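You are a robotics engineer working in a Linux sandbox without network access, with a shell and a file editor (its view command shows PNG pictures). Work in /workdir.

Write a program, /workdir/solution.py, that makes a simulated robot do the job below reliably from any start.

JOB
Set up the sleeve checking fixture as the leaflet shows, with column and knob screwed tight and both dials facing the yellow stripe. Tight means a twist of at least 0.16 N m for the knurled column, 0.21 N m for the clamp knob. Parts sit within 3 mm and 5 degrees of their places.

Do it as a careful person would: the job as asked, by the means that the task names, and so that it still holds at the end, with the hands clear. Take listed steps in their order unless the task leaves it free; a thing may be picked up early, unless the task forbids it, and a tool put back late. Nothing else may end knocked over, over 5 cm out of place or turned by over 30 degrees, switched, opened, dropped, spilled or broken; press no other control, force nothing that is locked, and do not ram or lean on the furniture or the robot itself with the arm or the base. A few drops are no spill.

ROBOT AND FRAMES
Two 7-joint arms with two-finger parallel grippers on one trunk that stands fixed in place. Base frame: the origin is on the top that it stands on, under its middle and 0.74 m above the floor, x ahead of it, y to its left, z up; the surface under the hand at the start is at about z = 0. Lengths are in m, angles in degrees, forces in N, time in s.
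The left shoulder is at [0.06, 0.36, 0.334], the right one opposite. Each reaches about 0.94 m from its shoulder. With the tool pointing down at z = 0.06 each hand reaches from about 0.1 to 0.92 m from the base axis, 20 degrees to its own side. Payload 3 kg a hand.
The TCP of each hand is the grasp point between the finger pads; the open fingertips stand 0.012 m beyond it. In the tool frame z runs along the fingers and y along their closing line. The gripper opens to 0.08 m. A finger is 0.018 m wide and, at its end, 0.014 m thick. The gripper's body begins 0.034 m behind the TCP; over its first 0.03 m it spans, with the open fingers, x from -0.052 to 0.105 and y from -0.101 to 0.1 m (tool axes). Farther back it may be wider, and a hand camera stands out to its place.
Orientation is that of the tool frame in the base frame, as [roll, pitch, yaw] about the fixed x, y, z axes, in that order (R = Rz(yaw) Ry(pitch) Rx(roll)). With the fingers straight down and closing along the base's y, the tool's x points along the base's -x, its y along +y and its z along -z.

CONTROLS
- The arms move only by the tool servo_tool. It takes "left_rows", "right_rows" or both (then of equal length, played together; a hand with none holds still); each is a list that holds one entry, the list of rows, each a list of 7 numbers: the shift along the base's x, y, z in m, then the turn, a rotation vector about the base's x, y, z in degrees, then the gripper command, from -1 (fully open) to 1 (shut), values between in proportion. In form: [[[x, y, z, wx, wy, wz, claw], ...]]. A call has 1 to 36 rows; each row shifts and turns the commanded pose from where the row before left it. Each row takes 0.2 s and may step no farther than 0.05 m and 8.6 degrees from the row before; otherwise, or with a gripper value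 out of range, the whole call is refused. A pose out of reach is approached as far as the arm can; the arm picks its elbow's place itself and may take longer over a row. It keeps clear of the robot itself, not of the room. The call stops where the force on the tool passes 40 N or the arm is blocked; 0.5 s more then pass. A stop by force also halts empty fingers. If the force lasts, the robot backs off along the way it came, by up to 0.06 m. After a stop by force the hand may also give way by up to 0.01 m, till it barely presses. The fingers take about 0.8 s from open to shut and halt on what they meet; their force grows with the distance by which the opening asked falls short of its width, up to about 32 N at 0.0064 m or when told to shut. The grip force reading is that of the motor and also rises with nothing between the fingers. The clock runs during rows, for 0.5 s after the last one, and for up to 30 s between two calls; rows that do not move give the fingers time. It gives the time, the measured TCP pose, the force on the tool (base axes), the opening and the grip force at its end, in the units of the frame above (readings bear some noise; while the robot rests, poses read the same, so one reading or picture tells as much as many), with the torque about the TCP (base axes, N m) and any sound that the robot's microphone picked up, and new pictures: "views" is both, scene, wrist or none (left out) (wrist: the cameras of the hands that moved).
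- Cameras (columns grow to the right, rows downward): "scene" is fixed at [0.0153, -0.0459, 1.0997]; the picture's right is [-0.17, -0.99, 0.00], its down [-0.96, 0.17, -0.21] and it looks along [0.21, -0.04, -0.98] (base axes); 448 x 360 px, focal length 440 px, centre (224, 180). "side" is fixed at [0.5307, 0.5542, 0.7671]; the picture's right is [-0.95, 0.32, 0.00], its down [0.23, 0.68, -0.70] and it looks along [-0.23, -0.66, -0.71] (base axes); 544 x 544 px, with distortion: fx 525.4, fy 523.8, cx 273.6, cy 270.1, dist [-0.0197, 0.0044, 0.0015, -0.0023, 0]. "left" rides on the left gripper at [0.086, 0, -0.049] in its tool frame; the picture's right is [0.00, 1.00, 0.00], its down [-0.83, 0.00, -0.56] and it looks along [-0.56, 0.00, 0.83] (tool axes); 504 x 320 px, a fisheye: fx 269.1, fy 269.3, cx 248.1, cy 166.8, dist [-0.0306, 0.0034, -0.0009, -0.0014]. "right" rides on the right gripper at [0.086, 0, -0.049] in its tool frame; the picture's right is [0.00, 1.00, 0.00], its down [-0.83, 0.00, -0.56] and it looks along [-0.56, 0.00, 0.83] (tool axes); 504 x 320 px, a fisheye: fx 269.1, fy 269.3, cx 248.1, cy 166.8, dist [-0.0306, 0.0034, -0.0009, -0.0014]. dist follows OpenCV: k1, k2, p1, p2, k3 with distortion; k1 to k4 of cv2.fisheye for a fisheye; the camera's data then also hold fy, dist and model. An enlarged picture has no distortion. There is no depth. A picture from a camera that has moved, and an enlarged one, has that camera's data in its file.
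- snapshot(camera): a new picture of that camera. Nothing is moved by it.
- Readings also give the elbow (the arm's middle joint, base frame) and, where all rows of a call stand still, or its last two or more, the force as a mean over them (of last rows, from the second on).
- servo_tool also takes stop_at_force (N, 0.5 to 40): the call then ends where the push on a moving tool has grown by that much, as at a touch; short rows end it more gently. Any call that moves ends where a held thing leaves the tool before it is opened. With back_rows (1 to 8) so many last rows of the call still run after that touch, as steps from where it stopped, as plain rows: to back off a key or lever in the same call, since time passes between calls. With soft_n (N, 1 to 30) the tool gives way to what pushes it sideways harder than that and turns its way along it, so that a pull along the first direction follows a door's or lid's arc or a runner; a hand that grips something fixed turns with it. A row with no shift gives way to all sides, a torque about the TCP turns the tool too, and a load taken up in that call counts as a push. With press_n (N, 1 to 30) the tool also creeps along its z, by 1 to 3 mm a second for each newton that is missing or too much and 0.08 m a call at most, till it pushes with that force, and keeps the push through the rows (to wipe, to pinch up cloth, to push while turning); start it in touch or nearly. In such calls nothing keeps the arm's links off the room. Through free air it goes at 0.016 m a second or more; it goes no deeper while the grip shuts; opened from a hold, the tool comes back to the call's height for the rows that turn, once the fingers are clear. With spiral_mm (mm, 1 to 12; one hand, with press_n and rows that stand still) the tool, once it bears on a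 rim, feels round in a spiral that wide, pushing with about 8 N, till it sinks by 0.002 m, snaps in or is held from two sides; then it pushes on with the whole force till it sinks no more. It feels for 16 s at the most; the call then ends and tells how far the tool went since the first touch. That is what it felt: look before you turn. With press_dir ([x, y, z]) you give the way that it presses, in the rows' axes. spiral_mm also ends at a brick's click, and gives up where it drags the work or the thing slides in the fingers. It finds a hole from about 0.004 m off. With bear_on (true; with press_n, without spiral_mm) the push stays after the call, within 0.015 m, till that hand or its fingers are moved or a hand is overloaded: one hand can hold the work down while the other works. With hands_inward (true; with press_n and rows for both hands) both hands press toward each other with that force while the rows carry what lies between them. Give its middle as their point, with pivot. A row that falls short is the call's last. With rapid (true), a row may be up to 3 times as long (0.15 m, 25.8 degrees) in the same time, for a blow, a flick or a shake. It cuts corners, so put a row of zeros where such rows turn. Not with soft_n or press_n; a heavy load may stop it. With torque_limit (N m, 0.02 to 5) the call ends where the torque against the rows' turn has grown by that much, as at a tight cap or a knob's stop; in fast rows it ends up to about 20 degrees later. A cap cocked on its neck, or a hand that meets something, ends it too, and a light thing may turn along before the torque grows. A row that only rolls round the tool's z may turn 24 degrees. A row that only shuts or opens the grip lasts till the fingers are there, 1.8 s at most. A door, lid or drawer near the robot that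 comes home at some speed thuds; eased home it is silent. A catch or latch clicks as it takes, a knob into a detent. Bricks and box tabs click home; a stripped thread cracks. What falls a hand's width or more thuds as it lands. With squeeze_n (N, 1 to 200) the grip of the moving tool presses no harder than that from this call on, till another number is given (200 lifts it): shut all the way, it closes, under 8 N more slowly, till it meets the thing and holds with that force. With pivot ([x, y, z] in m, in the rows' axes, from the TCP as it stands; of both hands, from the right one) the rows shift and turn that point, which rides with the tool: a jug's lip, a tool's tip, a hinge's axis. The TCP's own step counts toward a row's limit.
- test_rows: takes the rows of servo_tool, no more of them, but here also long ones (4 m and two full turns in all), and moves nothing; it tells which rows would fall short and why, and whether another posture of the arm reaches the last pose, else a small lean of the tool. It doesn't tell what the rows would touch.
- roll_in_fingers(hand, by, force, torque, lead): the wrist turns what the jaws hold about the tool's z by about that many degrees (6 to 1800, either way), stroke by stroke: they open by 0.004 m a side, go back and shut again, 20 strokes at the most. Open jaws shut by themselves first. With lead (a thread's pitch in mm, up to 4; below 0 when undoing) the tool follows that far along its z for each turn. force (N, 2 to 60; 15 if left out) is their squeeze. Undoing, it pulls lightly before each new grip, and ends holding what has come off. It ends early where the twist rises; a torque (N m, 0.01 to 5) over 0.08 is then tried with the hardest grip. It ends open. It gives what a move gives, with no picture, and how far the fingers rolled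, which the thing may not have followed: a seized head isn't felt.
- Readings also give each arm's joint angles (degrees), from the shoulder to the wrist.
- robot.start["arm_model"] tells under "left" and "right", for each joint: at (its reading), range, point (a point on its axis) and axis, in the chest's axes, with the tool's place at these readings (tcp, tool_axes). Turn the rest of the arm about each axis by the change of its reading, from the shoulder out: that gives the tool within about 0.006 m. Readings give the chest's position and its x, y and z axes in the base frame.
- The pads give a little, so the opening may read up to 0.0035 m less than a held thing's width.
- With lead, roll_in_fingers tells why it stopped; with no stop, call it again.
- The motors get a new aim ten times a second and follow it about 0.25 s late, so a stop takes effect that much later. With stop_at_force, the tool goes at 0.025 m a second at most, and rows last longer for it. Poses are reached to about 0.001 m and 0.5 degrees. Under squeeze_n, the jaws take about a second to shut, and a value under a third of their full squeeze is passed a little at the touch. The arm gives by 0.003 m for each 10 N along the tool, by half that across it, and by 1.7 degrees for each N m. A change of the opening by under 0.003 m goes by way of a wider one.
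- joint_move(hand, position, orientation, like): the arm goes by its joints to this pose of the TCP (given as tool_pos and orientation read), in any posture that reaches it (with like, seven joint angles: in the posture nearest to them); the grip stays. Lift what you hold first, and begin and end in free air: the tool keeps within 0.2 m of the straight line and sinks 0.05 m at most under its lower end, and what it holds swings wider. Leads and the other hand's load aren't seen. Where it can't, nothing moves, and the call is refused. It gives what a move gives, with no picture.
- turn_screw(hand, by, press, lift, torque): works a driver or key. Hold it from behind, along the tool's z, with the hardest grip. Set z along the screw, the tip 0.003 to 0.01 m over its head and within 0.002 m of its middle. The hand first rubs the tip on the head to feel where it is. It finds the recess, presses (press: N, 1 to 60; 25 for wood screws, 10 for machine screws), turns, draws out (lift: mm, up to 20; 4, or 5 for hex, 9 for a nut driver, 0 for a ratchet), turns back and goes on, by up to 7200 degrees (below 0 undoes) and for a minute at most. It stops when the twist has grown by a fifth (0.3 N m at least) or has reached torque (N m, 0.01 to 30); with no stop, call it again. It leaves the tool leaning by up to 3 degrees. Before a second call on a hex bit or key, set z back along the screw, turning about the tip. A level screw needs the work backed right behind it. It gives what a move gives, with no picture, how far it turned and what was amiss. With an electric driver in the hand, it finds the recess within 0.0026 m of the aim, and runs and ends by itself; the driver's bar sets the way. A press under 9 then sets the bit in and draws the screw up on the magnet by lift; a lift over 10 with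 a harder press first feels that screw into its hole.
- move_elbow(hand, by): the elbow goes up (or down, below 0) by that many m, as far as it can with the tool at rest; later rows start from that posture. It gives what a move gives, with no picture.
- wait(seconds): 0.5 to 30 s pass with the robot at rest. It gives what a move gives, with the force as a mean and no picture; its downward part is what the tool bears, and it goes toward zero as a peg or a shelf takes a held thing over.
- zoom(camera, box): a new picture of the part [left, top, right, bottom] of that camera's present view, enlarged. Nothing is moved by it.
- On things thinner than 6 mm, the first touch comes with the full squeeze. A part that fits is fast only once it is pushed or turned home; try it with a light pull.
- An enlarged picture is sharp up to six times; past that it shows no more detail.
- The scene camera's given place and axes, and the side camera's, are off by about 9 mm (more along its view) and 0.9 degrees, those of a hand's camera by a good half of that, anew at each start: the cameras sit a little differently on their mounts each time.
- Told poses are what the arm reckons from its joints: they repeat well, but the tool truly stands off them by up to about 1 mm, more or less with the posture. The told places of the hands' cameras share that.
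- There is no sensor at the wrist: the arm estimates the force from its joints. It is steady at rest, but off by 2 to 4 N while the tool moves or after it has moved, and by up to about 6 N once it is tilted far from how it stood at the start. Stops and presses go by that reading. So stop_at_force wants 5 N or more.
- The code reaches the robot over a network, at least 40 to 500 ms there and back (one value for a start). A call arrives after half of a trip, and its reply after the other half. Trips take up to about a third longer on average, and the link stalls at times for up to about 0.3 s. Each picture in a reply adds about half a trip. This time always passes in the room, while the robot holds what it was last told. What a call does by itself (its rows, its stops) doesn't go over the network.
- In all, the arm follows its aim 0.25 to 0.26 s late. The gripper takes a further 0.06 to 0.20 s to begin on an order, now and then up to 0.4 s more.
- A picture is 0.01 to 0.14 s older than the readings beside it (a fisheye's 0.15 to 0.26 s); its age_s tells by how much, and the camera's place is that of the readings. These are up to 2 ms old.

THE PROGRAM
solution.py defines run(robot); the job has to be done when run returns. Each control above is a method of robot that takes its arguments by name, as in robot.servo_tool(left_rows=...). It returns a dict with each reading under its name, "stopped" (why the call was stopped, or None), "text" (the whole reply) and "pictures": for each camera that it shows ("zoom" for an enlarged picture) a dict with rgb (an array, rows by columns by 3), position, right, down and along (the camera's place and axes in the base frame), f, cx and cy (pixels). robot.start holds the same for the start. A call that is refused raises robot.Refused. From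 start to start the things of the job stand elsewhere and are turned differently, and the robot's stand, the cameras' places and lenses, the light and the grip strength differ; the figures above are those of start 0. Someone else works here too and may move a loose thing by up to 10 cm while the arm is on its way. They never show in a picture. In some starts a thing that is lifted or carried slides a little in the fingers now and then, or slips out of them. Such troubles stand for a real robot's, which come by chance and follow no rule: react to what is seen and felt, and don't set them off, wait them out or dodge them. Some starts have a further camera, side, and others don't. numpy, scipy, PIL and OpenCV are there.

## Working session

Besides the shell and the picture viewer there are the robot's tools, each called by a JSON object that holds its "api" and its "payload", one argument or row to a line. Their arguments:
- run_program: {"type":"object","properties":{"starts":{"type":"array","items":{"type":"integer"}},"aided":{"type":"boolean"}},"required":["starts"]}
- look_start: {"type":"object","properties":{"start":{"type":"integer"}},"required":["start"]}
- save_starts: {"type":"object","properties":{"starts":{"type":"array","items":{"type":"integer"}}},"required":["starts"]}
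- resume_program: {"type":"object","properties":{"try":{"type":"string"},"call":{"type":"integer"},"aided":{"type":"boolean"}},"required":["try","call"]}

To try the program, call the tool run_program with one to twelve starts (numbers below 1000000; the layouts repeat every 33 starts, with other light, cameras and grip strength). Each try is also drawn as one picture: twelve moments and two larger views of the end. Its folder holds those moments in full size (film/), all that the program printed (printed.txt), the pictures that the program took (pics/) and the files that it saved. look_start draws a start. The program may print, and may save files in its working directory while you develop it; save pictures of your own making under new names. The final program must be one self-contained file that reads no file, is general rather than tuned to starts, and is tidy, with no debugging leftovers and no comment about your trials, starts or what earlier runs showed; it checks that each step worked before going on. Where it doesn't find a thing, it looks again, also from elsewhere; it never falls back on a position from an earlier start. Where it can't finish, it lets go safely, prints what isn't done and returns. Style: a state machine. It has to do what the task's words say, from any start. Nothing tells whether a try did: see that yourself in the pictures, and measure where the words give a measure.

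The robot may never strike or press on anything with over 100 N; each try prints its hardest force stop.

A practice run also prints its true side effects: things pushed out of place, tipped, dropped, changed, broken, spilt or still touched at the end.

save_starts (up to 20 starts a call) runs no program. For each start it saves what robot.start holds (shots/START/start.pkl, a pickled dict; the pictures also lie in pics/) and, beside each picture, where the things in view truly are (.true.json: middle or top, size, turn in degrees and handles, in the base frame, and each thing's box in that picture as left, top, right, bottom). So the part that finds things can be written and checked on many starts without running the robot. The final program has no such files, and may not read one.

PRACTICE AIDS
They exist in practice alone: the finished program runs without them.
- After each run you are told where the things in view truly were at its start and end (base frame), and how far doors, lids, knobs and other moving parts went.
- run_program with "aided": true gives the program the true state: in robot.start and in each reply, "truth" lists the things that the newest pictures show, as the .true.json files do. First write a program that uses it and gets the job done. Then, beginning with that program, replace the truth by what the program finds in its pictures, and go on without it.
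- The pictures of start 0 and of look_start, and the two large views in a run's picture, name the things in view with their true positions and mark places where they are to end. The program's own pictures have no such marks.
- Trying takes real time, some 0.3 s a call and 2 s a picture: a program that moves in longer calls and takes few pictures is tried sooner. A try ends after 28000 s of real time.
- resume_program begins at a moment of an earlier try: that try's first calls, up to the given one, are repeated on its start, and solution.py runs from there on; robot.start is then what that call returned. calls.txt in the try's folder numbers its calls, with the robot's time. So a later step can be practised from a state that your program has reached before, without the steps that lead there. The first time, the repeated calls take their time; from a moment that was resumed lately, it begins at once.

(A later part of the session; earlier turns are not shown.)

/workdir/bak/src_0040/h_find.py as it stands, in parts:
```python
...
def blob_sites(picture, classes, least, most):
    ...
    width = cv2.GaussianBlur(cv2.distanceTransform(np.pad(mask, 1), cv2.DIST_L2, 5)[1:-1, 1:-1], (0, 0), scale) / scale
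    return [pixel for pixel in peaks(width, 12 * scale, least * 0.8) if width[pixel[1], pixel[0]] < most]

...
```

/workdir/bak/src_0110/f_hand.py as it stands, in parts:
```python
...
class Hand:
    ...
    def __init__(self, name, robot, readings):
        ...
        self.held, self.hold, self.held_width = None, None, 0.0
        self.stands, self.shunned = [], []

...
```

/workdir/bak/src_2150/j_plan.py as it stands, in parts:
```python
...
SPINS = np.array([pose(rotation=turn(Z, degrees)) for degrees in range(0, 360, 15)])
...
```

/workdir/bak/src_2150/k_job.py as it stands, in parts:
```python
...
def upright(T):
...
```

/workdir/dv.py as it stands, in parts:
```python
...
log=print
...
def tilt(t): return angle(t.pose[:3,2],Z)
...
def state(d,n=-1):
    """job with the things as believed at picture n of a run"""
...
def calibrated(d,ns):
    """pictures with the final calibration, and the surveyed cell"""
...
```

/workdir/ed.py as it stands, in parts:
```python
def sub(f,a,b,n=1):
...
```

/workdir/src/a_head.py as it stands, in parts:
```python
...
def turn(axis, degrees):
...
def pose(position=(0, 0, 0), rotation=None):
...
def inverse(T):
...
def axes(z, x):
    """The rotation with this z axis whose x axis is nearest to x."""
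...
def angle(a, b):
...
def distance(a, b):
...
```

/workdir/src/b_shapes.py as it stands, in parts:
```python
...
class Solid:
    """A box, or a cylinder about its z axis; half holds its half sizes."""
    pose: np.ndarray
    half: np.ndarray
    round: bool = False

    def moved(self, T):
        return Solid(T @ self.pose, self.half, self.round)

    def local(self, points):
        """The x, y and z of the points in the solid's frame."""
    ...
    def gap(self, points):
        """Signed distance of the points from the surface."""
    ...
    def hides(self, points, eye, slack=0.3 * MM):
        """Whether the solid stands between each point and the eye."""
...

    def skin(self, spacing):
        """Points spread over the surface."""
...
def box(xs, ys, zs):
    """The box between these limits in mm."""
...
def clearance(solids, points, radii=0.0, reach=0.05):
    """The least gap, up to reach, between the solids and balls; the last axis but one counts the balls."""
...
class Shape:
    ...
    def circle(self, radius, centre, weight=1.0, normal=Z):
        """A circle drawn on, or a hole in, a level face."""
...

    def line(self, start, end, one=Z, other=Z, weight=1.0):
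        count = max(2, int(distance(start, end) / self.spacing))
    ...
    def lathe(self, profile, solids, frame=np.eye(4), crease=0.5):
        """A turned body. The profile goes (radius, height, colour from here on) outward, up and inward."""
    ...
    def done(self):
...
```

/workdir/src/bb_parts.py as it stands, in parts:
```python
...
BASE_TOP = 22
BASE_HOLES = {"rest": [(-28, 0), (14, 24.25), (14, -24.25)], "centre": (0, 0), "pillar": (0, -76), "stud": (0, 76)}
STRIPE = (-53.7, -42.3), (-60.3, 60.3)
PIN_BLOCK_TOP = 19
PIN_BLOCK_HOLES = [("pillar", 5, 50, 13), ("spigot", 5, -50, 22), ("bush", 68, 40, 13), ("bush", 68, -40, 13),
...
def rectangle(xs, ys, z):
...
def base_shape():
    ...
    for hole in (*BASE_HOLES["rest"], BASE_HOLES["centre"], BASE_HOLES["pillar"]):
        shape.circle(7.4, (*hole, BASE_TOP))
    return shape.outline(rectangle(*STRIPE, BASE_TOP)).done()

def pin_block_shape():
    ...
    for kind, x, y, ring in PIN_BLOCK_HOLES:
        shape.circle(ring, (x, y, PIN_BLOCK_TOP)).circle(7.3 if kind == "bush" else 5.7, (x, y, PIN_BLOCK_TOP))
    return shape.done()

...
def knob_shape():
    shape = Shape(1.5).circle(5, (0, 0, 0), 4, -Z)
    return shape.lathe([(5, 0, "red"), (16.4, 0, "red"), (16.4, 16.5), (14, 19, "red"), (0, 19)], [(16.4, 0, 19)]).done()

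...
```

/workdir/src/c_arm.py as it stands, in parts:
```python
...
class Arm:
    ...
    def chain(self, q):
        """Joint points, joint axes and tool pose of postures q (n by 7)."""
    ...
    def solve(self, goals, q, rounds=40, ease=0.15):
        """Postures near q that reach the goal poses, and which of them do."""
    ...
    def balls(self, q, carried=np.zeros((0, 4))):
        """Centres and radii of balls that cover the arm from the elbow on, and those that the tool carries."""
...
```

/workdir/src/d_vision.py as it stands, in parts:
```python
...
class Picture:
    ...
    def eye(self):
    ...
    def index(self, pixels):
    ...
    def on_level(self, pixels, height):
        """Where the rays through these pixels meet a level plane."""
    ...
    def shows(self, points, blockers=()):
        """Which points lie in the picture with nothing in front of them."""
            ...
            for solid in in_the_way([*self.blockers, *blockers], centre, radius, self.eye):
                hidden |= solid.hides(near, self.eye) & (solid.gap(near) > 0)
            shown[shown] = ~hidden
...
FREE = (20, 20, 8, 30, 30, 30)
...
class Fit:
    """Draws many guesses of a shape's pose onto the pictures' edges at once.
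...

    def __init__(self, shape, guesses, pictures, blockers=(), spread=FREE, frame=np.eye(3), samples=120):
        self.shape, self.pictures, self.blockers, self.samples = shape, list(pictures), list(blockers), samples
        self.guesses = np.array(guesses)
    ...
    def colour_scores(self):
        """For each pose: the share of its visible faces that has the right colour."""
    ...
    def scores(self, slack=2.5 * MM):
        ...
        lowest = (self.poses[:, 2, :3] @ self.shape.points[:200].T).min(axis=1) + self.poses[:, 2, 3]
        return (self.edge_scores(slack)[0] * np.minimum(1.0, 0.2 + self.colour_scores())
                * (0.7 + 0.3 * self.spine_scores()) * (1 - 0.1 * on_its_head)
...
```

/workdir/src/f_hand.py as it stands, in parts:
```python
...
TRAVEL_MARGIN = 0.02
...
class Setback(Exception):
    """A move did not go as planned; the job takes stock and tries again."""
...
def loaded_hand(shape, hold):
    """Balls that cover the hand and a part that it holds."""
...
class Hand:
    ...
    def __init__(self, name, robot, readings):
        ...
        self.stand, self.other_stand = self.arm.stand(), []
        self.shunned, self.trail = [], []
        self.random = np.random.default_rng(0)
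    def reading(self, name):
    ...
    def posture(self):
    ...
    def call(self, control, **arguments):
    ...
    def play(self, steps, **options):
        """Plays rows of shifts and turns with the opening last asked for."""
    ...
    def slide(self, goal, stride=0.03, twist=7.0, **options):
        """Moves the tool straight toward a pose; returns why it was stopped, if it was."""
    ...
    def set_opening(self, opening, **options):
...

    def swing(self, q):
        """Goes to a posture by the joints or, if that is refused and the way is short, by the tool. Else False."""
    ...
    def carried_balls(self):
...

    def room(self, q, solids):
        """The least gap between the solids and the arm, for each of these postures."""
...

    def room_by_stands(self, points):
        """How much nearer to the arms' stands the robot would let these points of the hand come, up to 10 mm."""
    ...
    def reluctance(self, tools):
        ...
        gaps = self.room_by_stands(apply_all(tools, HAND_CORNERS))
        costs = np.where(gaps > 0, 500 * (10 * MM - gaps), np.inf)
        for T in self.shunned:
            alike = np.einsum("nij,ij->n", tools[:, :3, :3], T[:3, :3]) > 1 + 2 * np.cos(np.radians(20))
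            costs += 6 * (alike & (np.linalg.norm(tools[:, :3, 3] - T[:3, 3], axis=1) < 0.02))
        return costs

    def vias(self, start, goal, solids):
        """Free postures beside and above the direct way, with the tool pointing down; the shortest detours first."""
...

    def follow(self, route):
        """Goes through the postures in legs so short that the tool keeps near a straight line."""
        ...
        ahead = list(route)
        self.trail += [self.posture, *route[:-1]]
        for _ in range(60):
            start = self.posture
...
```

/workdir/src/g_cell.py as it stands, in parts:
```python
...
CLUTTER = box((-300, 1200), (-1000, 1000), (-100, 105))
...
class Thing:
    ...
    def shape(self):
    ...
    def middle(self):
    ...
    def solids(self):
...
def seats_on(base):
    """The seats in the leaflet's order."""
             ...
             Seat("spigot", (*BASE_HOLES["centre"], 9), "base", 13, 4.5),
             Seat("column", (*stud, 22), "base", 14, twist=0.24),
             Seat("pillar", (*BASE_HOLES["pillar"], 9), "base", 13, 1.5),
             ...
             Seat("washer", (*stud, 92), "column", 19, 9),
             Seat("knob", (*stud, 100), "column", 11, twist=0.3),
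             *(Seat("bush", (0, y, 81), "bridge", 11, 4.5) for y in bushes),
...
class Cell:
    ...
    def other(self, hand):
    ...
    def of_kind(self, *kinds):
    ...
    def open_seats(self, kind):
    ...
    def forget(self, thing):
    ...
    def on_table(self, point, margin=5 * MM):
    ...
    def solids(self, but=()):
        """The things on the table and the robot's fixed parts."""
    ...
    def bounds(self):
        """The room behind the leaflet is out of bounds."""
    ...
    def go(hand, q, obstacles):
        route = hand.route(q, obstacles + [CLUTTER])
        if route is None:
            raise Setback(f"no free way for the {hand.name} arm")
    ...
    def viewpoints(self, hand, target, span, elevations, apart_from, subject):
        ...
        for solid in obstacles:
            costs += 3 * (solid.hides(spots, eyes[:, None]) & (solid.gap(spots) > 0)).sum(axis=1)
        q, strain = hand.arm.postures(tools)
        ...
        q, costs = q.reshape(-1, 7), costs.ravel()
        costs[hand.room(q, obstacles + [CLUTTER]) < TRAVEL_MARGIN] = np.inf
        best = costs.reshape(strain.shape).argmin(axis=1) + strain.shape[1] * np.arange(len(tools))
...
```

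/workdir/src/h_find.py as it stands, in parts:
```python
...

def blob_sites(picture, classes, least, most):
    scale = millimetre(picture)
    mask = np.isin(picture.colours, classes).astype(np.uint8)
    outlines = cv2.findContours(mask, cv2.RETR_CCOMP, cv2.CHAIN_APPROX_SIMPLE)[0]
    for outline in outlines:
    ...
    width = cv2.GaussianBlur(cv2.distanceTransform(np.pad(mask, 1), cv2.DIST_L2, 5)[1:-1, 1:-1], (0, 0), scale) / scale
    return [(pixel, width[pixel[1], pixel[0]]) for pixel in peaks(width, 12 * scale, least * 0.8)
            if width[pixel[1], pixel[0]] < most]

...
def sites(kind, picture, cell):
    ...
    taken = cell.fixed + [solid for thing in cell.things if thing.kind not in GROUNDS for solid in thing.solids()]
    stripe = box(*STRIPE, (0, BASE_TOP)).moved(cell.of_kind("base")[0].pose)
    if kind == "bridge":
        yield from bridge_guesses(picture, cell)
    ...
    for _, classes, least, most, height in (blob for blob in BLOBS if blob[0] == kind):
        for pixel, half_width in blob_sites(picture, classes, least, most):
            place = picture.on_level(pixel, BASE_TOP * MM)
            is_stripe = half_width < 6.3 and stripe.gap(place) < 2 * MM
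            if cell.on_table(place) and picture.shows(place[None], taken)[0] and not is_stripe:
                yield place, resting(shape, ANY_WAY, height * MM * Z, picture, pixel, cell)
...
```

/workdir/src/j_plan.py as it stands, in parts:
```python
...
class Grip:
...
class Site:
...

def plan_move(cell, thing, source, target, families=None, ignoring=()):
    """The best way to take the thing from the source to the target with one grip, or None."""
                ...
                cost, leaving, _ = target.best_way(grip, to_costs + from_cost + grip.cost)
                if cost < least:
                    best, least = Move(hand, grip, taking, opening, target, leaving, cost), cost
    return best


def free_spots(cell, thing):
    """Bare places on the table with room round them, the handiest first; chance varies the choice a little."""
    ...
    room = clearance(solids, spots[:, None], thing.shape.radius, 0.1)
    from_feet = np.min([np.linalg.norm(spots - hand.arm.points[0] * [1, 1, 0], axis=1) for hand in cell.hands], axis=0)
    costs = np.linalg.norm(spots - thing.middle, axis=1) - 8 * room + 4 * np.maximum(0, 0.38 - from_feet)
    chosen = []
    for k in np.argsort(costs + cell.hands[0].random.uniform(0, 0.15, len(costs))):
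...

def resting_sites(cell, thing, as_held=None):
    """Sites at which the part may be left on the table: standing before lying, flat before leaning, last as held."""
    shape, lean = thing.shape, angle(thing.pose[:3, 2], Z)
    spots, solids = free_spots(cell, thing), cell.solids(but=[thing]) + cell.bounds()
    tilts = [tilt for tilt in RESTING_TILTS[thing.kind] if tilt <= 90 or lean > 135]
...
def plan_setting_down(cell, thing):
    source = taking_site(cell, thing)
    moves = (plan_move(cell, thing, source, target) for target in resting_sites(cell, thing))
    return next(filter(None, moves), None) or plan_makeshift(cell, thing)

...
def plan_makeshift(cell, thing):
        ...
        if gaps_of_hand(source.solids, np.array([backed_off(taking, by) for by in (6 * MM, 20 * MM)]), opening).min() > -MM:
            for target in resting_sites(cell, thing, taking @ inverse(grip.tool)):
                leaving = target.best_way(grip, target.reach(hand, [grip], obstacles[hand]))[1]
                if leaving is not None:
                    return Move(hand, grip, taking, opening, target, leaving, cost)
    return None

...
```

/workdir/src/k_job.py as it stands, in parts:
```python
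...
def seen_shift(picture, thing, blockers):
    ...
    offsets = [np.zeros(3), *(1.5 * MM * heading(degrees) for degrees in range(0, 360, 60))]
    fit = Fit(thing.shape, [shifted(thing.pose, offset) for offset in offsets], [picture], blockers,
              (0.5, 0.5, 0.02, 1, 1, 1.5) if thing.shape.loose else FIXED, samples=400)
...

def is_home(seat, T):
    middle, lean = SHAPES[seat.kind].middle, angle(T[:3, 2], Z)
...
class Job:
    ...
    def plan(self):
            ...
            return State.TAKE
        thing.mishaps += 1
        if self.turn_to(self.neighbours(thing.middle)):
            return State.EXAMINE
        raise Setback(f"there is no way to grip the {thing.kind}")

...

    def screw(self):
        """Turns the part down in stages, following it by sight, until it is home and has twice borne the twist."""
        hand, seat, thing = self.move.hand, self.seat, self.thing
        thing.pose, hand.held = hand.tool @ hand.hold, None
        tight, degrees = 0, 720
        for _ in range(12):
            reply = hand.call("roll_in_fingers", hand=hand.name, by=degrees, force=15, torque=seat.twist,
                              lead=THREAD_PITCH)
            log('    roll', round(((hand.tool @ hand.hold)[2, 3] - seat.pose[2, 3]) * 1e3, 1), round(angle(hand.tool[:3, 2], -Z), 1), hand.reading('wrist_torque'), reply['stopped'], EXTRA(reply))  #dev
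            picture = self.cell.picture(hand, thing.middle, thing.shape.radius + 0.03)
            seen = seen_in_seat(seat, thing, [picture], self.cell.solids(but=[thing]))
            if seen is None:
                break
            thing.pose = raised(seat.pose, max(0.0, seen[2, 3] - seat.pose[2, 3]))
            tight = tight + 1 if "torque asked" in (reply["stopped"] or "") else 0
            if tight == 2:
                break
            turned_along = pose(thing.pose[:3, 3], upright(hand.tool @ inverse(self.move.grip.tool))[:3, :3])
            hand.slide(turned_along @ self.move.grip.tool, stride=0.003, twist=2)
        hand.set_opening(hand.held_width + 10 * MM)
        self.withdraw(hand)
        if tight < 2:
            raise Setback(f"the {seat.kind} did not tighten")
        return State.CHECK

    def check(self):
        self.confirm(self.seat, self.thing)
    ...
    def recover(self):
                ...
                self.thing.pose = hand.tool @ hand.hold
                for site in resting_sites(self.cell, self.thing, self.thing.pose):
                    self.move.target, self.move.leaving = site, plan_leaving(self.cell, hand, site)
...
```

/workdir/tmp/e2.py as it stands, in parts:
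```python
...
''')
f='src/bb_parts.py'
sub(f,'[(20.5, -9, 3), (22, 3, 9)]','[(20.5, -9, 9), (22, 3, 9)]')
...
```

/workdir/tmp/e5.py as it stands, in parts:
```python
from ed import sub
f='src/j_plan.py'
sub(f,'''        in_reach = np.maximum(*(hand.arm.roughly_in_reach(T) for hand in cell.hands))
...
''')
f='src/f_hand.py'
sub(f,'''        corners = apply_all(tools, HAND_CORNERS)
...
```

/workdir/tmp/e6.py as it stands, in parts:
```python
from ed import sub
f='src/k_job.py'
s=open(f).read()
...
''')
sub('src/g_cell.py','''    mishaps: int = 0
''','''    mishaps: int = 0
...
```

View /workdir/tmp/o.png

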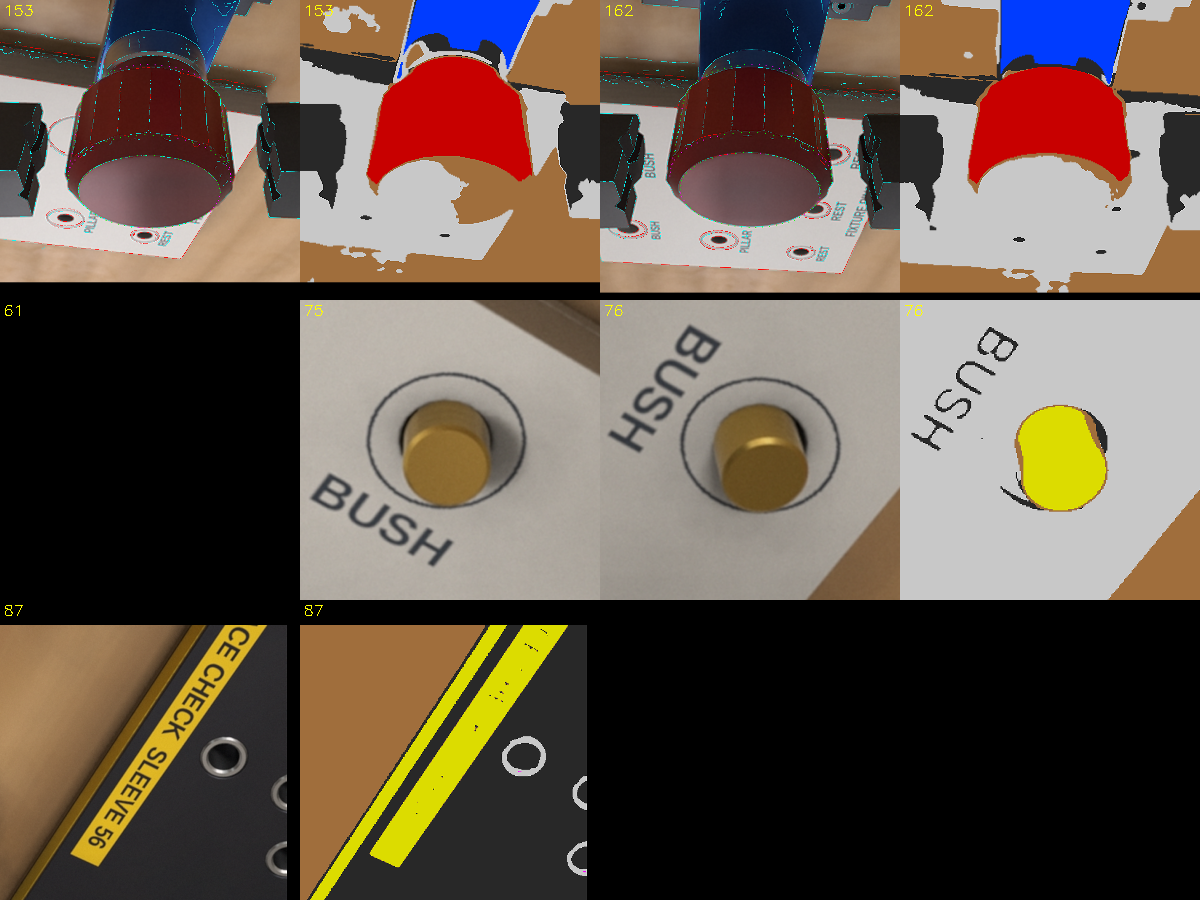

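```bash
cd /workdir && export PYTHONPATH=.:$PYTHONPATH OMP_NUM_THREADS=1 OPENBLAS_NUM_THREADS=1 && cat > tmp/e1.py <<'EOF'
from ed import sub
def between(f,a,b,new):
    s=open(f).read(); i=s.index(a); j=s.index(b,i); open(f,'w').write(s[:i]+new+s[j:])
# bores
f='src/b_shapes.py'
sub(f,'''    """A box, or a cylinder about its z axis; half holds its half sizes."""''','''    """A box, or a cylinder about its z axis. half holds its half sizes, bores the x, y and radius of its holes."""''')
sub(f,'''    round: bool = False

    def moved(self, T):
        return Solid(T @ self.pose, self.half, self.round)
''','''    round: bool = False
    bores: tuple = ()

    def moved(self, T):
        return Solid(T @ self.pose, self.half, self.round, self.bores)
''')
sub(f,'''    def skin(self, spacing):''','''    def conceals(self, points, eye):
        """Whether each point lies behind the solid or down a bore; nothing can hide in the material itself."""
        x, y, _ = self.local(points)
        free = self.gap(points) > 0
        for at_x, at_y, radius in self.bores:
            free |= np.hypot(x - at_x, y - at_y) < radius + 1.5 * MM
        return free & self.hides(points, eye)

    def skin(self, spacing):''')
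sub(f,'''    def line(self, start, end,''','''    def bore(self, radius, at):
        """A hole down into the shape's first block."""
        block = self.solids[0]
        block.bores += ((*(MM * np.array(at) - block.pose[:2, 3]), MM * radius),)

    def line(self, start, end,''')
f='src/bb_parts.py'
sub(f,'''        shape.circle(7.4, (*hole, BASE_TOP))
''','''        shape.circle(7.4, (*hole, BASE_TOP)).bore(5.3, hole)
''')
sub(f,'''        shape.circle(ring, (x, y, PIN_BLOCK_TOP)).circle(7.3 if kind == "bush" else 5.7, (x, y, PIN_BLOCK_TOP))
''','''        radius = 7.3 if kind == "bush" else 5.7
        shape.circle(ring, (x, y, PIN_BLOCK_TOP)).circle(radius, (x, y, PIN_BLOCK_TOP)).bore(radius, (x, y))
''')
sub(f,'''STRIPE = (-53.7, -42.3), (-60.3, 60.3)
''','''LABEL = (-53.7, -42.3), (-60.3, 60.3)
YELLOW_PATCHES = [box((-56, -40), (-63, 63), (21, 23)), box((-60, -56), (-107, 107), (0, 22))]
''')
sub(f,'rectangle(*STRIPE, BASE_TOP)','rectangle(*LABEL, BASE_TOP)')
sub(f,'''    return shape.lathe([(5, 0, "red"), (16.4, 0, "red"), (16.4, 16.5), (14, 19, "red"), (0, 19)], [(16.4, 0, 19)]).done()''',
'''    return shape.lathe([(5, 0, "red"), (16.4, 0, "red"), (16.4, 16.5, "red"), (14, 19), (0, 19)],
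                       [(16.4, 0, 19)]).done()''')
f='src/d_vision.py'
sub(f,'hidden |= solid.hides(near, self.eye) & (solid.gap(near) > 0)','hidden |= solid.conceals(near, self.eye)')
sub(f,'''    def __init__(self, shape, guesses, pictures, blockers=(), spread=FREE, frame=np.eye(3), samples=120):
''','''    colour_credit = 0.2

    def __init__(self, shape, guesses, pictures, blockers=(), spread=FREE, frame=np.eye(3), samples=120):
''')
sub(f,'np.minimum(1.0, 0.2 + self.colour_scores())','np.minimum(1.0, self.colour_credit + self.colour_scores())')
s=open(f).read(); open(f,'w').write(s+'''

class CloseFit(Fit):
    """A fit of a thing whose place is already known; seen from close by, gloss may hide much of its colour."""
    colour_credit = 0.55
''')
f='src/g_cell.py'
sub(f,'''costs += 3 * (solid.hides(spots, eyes[:, None]) & (solid.gap(spots) > 0)).sum(axis=1)''','''costs += 3 * (solid.hides(spots, eyes[:, None]) & (solid.gap(spots) > 0)).sum(axis=1)''')
sub(f,'''        route = hand.route(q, obstacles + [CLUTTER])
''','''        route = Wayfinder(hand, hand.posture, q, obstacles + [CLUTTER], hand.carried_balls()).route()
''')
sub(f,'''costs[hand.room(q, obstacles + [CLUTTER]) < TRAVEL_MARGIN] = np.inf''','''costs[clearance(obstacles + [CLUTTER], *hand.arm.balls(q, HAND_BALLS)) < TRAVEL_MARGIN] = np.inf''')
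f='src/h_find.py'
sub(f,'''def blob_sites(picture, classes, least, most):
    scale = millimetre(picture)
    mask = np.isin(picture.colours, classes).astype(np.uint8)
''','''def blob_sites(picture, classes, least, most, base):
    """The middles of patches of these colours and of about this half width, the base's yellow left out."""
    scale = millimetre(picture)
    mask = np.isin(picture.colours, classes).astype(np.uint8)
    rows, columns = np.nonzero(mask)
    behind = picture.on_level(np.column_stack([columns, rows]), 0.0)
    for patch in YELLOW_PATCHES if BRASS in classes else ():
        mask[rows, columns] &= ~patch.moved(base.pose).hides(behind, picture.eye)
''')
sub(f,'''    return [(pixel, width[pixel[1], pixel[0]]) for pixel in peaks(width, 12 * scale, least * 0.8)
            if width[pixel[1], pixel[0]] < most]''','''    return [pixel for pixel in peaks(width, 12 * scale, least * 0.8) if width[pixel[1], pixel[0]] < most]''')
sub(f,'''    stripe = box(*STRIPE, (0, BASE_TOP)).moved(cell.of_kind("base")[0].pose)
''','')
sub(f,'''        for pixel, half_width in blob_sites(picture, classes, least, most):
            place = picture.on_level(pixel, BASE_TOP * MM)
            is_stripe = half_width < 6.3 and stripe.gap(place) < 2 * MM
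            if cell.on_table(place) and picture.shows(place[None], taken)[0] and not is_stripe:''','''        for pixel in blob_sites(picture, classes, least, most, *cell.of_kind("base")):
            place = picture.on_level(pixel, BASE_TOP * MM)
            if cell.on_table(place) and picture.shows(place[None], taken)[0]:''')
# routing
f='src/f_hand.py'
between(f,'    def room(self, q, solids):','    def room_by_stands','')
between(f,'    def vias(self, start','    def follow(self, route):','')
sub(f,'''        self.trail += [self.posture, *route[:-1]]
''','')
sub(f,'self.shunned, self.trail = [], []','self.shunned = []')
sub(f,'''        costs = np.where(gaps > 0, 500 * (10 * MM - gaps), np.inf)
        for T in self.shunned:
            alike = np.einsum("nij,ij->n", tools[:, :3, :3], T[:3, :3]) > 1 + 2 * np.cos(np.radians(20))
            costs += 6 * (alike & (np.linalg.norm(tools[:, :3, 3] - T[:3, 3], axis=1) < 0.02))
        return costs
''','''        failures = np.zeros(len(tools))
        for T in self.shunned:
            alike = np.einsum("nij,ij->n", tools[:, :3, :3], T[:3, :3]) > 1 + 2 * np.cos(np.radians(20))
            failures += alike & (np.linalg.norm(tools[:, :3, 3] - T[:3, 3], axis=1) < 0.02)
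        return np.where((gaps > 0) & (failures < 2), 500 * (10 * MM - gaps) + 6 * failures, np.inf)
''')
s=open(f).read(); open(f,'w').write(s+'''

class Wayfinder:
    """Looks for a free way between two postures by growing branches from both. Near them it may be tight."""

    def __init__(self, hand, start, goal, solids, carried):
        self.hand, self.solids, self.carried = hand, solids, carried
        self.ends = np.array([start, goal])
        self.at_ends = self.room(self.ends) - 5 * MM

    def room(self, q):
        return clearance(self.solids, *self.hand.arm.balls(q, self.carried))

    def advance(self, one, other):
        """Where the straight way from one posture to the other has to end, and whether that is at the other."""
        q = np.linspace(one, other, int(np.abs(other - one).max() / 0.07) + 3)
        near_ends = (self.at_ends + 0.035 * np.linalg.norm(q[:, None] - self.ends, axis=2)).min(axis=1)
        blocked = np.flatnonzero(self.room(q) < np.minimum(near_ends, TRAVEL_MARGIN))
        return (q[max(blocked[0] - 2, 0)], False) if len(blocked) else (other, True)

    def vias(self, scatter, count=160):
        """Free postures beside and above the direct way, with the tool pointing down; the shortest detours first."""
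        arm, random, (start, goal) = self.hand.arm, self.hand.random, self.ends
        q = start + np.clip(random.uniform(-0.2, 1.2, (count, 1)), 0, 1) * (goal - start)
        tools = arm.chain(q)[2]
        tools[:, :3, 3] += (random.uniform(0.1, scatter, (count, 1))
                            * random.normal([0.03, 0, 0.15], [0.12, 0.12, 0.06], (count, 3)))
        q = arm.solve(tools, q + random.normal(0, 0.5 * (scatter - 1), q.shape), 12)[0]
        q = q[(self.room(q) > TRAVEL_MARGIN) & (arm.chain(q)[2][:, 2, 2] < 0.1)]
        return q[np.argsort(np.linalg.norm(q - start, axis=1) + np.linalg.norm(q - goal, axis=1))]

    def extend(self, branches, via):
        """Grows a branch toward a posture; returns it if it gets there."""
        nearest = min(branches, key=lambda branch: distance(branch[-1], via))
        for branch in [branches[0]] + [nearest] * (nearest is not branches[0]):
            end, arrived = self.advance(branch[-1], via)
            if arrived or (branch is nearest and distance(end, branch[-1]) > 0.25):
                branches.append([*branch, end])
            if arrived:
                return branches[-1]
        return None

    def route(self):
        """The postures to go through after the start, or None."""
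        start, goal = self.ends
        if self.advance(start, goal)[1]:
            return [goal]
        trees = [[start]], [[goal]]
        for via in itertools.chain.from_iterable(map(self.vias, (1, 1.3, 1.6, 2))):
            out, home = (self.extend(branches, via) for branches in trees)
            if out and home:
                return self.shortened(out + home[-2::-1])
        return None

    def shortened(self, way):
        ahead = next((k for k in range(len(way) - 1, 1, -1) if self.advance(way[0], way[k])[1]), 1)
        return [way[ahead], *self.shortened(way[ahead:])] if len(way) > 1 else []
''')
# planning
f='src/j_plan.py'
sub(f,'''def plan_move(cell, thing, source, target''','''def arm_manages(move, source, obstacles):
    """Whether the arm can follow both ends of the move with this very grip, and get from one to the other."""
    hand, grip = move.hand, move.grip
    (start, one), (goal, other) = (stances(hand, site.path(tool[None], grip), obstacles)
                                   for site, tool in ((source, move.taking), (move.target, move.leaving)))
    carried = loaded_hand(source.shape, inverse(grip.tool))
    return np.isfinite(one + other).all() and Wayfinder(hand, start[0], goal[0], obstacles + [CLUTTER], carried).route()


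def plan_move(cell, thing, source, target''')
sub(f,'''                if cost < least:
                    best, least = Move(hand, grip, taking, opening, target, leaving, cost), cost
''','''                move = Move(hand, grip, taking, opening, target, leaving, cost)
                if cost < least and arm_manages(move, source, obstacles[hand]):
                    best, least = move, cost
''')
sub(f,'''                if leaving is not None:
                    return Move(hand, grip, taking, opening, target, leaving, cost)
''','''                move = Move(hand, grip, taking, opening, target, leaving, cost)
                if leaving is not None and arm_manages(move, source, obstacles[hand]):
                    return move
''')
sub(f,'''def free_spots(cell, thing):''','''def free_spots(cell, thing, hands):''')
sub(f,'''    from_feet = np.min([np.linalg.norm(spots - hand.arm.points[0] * [1, 1, 0], axis=1) for hand in cell.hands], axis=0)
    costs = np.linalg.norm(spots - thing.middle, axis=1) - 8 * room + 4 * np.maximum(0, 0.38 - from_feet)
''','''    from_feet = {hand: np.linalg.norm(spots - hand.arm.points[0] * [1, 1, 0], axis=1) for hand in cell.hands}
    costs = (np.linalg.norm(spots - thing.middle, axis=1) - 8 * room
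             + 4 * np.maximum(0, 0.38 - np.min(list(from_feet.values()), axis=0))
             + 8 * np.maximum(0, np.min([from_feet[hand] for hand in hands], axis=0) - 0.62))
''')
sub(f,'def resting_sites(cell, thing, as_held=None):','def resting_sites(cell, thing, hands, as_held=None):')
sub(f,'free_spots(cell, thing), cell','free_spots(cell, thing, hands), cell')
sub(f,'''    moves = (plan_move(cell, thing, source, target) for target in resting_sites(cell, thing))
''','''    moves = (plan_move(cell, thing, source, target) for target in resting_sites(cell, thing, cell.hands))
''')
sub(f,'resting_sites(cell, thing, taking @ inverse(grip.tool))','resting_sites(cell, thing, [hand], taking @ inverse(grip.tool))')
# job
f='src/k_job.py'
s=open(f).read(); i=s.index('def is_home'); open(f,'w').write(s[:i].replace('fit = Fit(','fit = CloseFit(')+s[i:])
sub(f,'''resting_sites(self.cell, self.thing, self.thing.pose)''','''resting_sites(self.cell, self.thing, [hand], self.thing.pose)''')
sub(f,'''        thing.mishaps += 1
        if self.turn_to(self.neighbours(thing.middle)):''','''        thing.mishaps += 1
        for hand in cell.hands:
            hand.shunned.clear()
        if self.turn_to(self.neighbours(thing.middle)):''')
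between(f,'    def screw(self):','    def check(self):','''    def screw(self):
        """Turns the part down two turns at a time, following it by sight, until it is home and bears the twist."""
        hand, seat, thing = self.move.hand, self.seat, self.thing
        thing.pose, hand.held = hand.tool @ hand.hold, None
        height, tight = thing.pose[2, 3] - seat.pose[2, 3], False
        for _ in range(7):
            reply = hand.call("roll_in_fingers", hand=hand.name, by=720 if height > 2 * MM else 360, force=15,
                              torque=1.4 * seat.twist, lead=THREAD_PITCH)
            log('    roll', round(((hand.tool @ hand.hold)[2, 3] - seat.pose[2, 3]) * 1e3, 1), round(angle(hand.tool[:3, 2], -Z), 1), reply['stopped'], reply['fingers rolled'])  #dev
            picture = self.cell.picture(hand, thing.middle, thing.shape.radius + 0.03)
            seen = seen_in_seat(seat, thing, [picture], self.cell.solids(but=[thing]))
            height = max(0.0, height - 2 * THREAD_PITCH * MM if seen is None else seen[2, 3] - seat.pose[2, 3])
            thing.pose = raised(seat.pose, height)
            turned_along = pose(thing.pose[:3, 3], upright(hand.tool @ inverse(self.move.grip.tool))[:3, :3])
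            hand.slide(turned_along @ self.move.grip.tool, stride=0.003, twist=2)
            tight = height < 2 * MM and hand.tighten(1.5 * seat.twist) > 1.15 * seat.twist
            if tight:
                break
        hand.set_opening(hand.held_width + 10 * MM)
        self.withdraw(hand)
        if not tight:
            raise Setback(f"the {seat.kind} did not tighten")
        return State.CHECK

''')
sub('src/g_cell.py','14, twist=0.24)','14, twist=0.16)'); sub('src/g_cell.py','11, twist=0.3)','11, twist=0.21)')
sub('src/f_hand.py','''    def swing(self, q):''','''    def tighten(self, enough, degrees=50):
        """Grips what stands between the fingers and turns it clockwise by small steps until it resists enough.

        Returns the twist that it bore in three of the steps, each measured at rest; the fingers end open.
        """
        opening = self.opening
        room = np.degrees(self.arm.high[6] - self.posture[6]) - 15
        if room < degrees:
            self.slide(self.tool @ pose(rotation=turn(Z, room - degrees)), twist=20)
        idle = [self.reading("wrist_torque")[2]]
        self.set_opening(0.0, squeeze_n=200)
        idle.append(self.reading("wrist_torque")[2])
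        torques = []
        while len(torques) < degrees / 2 and sum(np.array(torques) - np.mean(idle) > enough) < 3:
            self.play([np.r_[0, 0, 0, 0, 0, -2]])
            torques.append(self.reading("wrist_torque")[2])
        self.set_opening(opening)
        idle.append(self.reading("wrist_torque")[2])
        log('    tighten', idle, torques, self.reading('gripper_force'))  #dev
        return sorted(torques)[-3] - np.mean(idle)

    def swing(self, q):''')
EOF
python3 tmp/e1.py && cat > tmp/a8.py <<'EOF'
from dv import *
for d,q,kind,hold in (('runs/031_start28',[66.1, 59.8, 5.6, 44.9, -5.1, 75.7, -169.9],'pillar',None),('runs/031_start14',[3.0, 36.6, 78.8, 138.6, -49.0, 37.4, -197.2],'spigot',None)):
    j,c=state(d); h=c.hands[1]; t=c.of_kind(kind)[0]
    h.readings['right_joint angles']=q; T=h.arm.chain(np.radians([q]))[2][0]
    h.held=t; h.hold=inverse(T)@raised(t.pose,T[2,3]-(0.0705 if kind=='pillar' else 0.03))
    obs=c.obstacles(h)+[CLUTTER]
    s=c.open_seats(kind)[0]
    site=Site(t.shape,s.pose@SPINS,c.solids(but=[t])+c.bounds(),depth=s.depth*MM,drop=s.drop*MM); grip=Grip(inverse(h.hold),0.02,0,0)
    qs,cs=stances(h,site.path(site.poses@grip.tool,grip),c.obstacles(h))
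    for k in np.argsort(cs)[:5]:
        t0=time.time(); r=Wayfinder(h,h.posture,qs[k],obs,h.carried_balls()).route()
        print(kind,np.degrees(qs[k]).round(),r and (len(r),round(sum(distance(a,b) for a,b in zip([h.posture]+r,r)),1),round(distance(h.posture,qs[k]),1)),round(time.time()-t0,2))
print(np.degrees(h.arm.low),np.degrees(h.arm.high),h.arm.axes[6]@h.arm.tool[:3,2],c.hands[0].arm.axes[6]@c.hands[0].arm.tool[:3,2])
d='runs/031_start9'; c,pics=calibrated(d,[75,76,77,78,87,99,61]); c.seats=seats_on(c.of_kind('base')[0])
for b in c.of_kind('button'):
    if b.middle[2]<0.005: c.forget(b)
for t in candidates('button',pics,c): print(t.middle.round(4),round(t.score,2),round(tilt(t)))
EOF
python3 tmp/a8.py
```

```text
pillar [ 51.  -4.   0. 145.   0.  38. -99.] (2, 2.7, 2.5) 2.26
pillar [ 52.  -4.  -0. 145.   0.  38. -84.] (2, 2.8, 2.7) 1.4
pillar [  51.   -4.    0.  145.    0.   39. -114.] (2, 2.4, 2.4) 0.34
pillar [ 51.  -4.   0. 145.   0.  38. -69.] (2, 3.0, 2.8) 0.63
pillar [  52.   -4.    0.  145.    0.   39. -129.] (2, 2.4, 2.3) 1.32
spigot [ 57.  12.   0. 127.  -1.  50.  -6.] (4, 5.7, 3.9) 0.58
spigot [ 55.  12.   1. 127.   2.  50.   6.] (4, 6.3, 4.0) 0.54
spigot [  61.    7.   -4.  141.   -3.   22. -169.] (5, 3.9, 2.1) 0.51
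spigot [ 60.  12.  -2. 128.  -4.  50. -19.] (4, 5.2, 3.7) 0.58
spigot [ 54.  12.   2. 128.   5.  49.  19.] (4, 6.2, 4.2) 0.69
[-164.  -99. -164.    6. -164.  -33. -209.] [164.  99. 164. 174. 164. 179. 119.] 0.9999999999979998 -0.999999999998
[0.4281 0.3618 0.0169] 0.43 10
```

```bash
cd /workdir && ls && wc -l src/*.py && cat build.sh
```

```text
__pycache__
bak
build.sh
devhooks.py
devlib.py
dryall.sh
dv.py
ed.py
exp.py
fake.py
lg.sh
mont.py
old
pics
rep.py
runs
shots
solution.py
src
start0
t1.py
t2.py
t3.py
t4.py
t5.py
tmp
    94 src/a_head.py
   219 src/b_shapes.py
   109 src/bb_parts.py
   128 src/c_arm.py
   316 src/d_vision.py
   243 src/f_hand.py
   206 src/g_cell.py
   319 src/h_find.py
   135 src/i_survey.py
   416 src/j_plan.py
   446 src/k_job.py
  2631 total
#!/bin/bash
# build.sh dev|final
cd /workdir
if [ "$1" = final ]; then cat src/*.py | grep -v '#dev$' > solution.py; else cat src/*.py devhooks.py > solution.py; fi
python3 -m py_compile solution.py && wc -l solution.py
```

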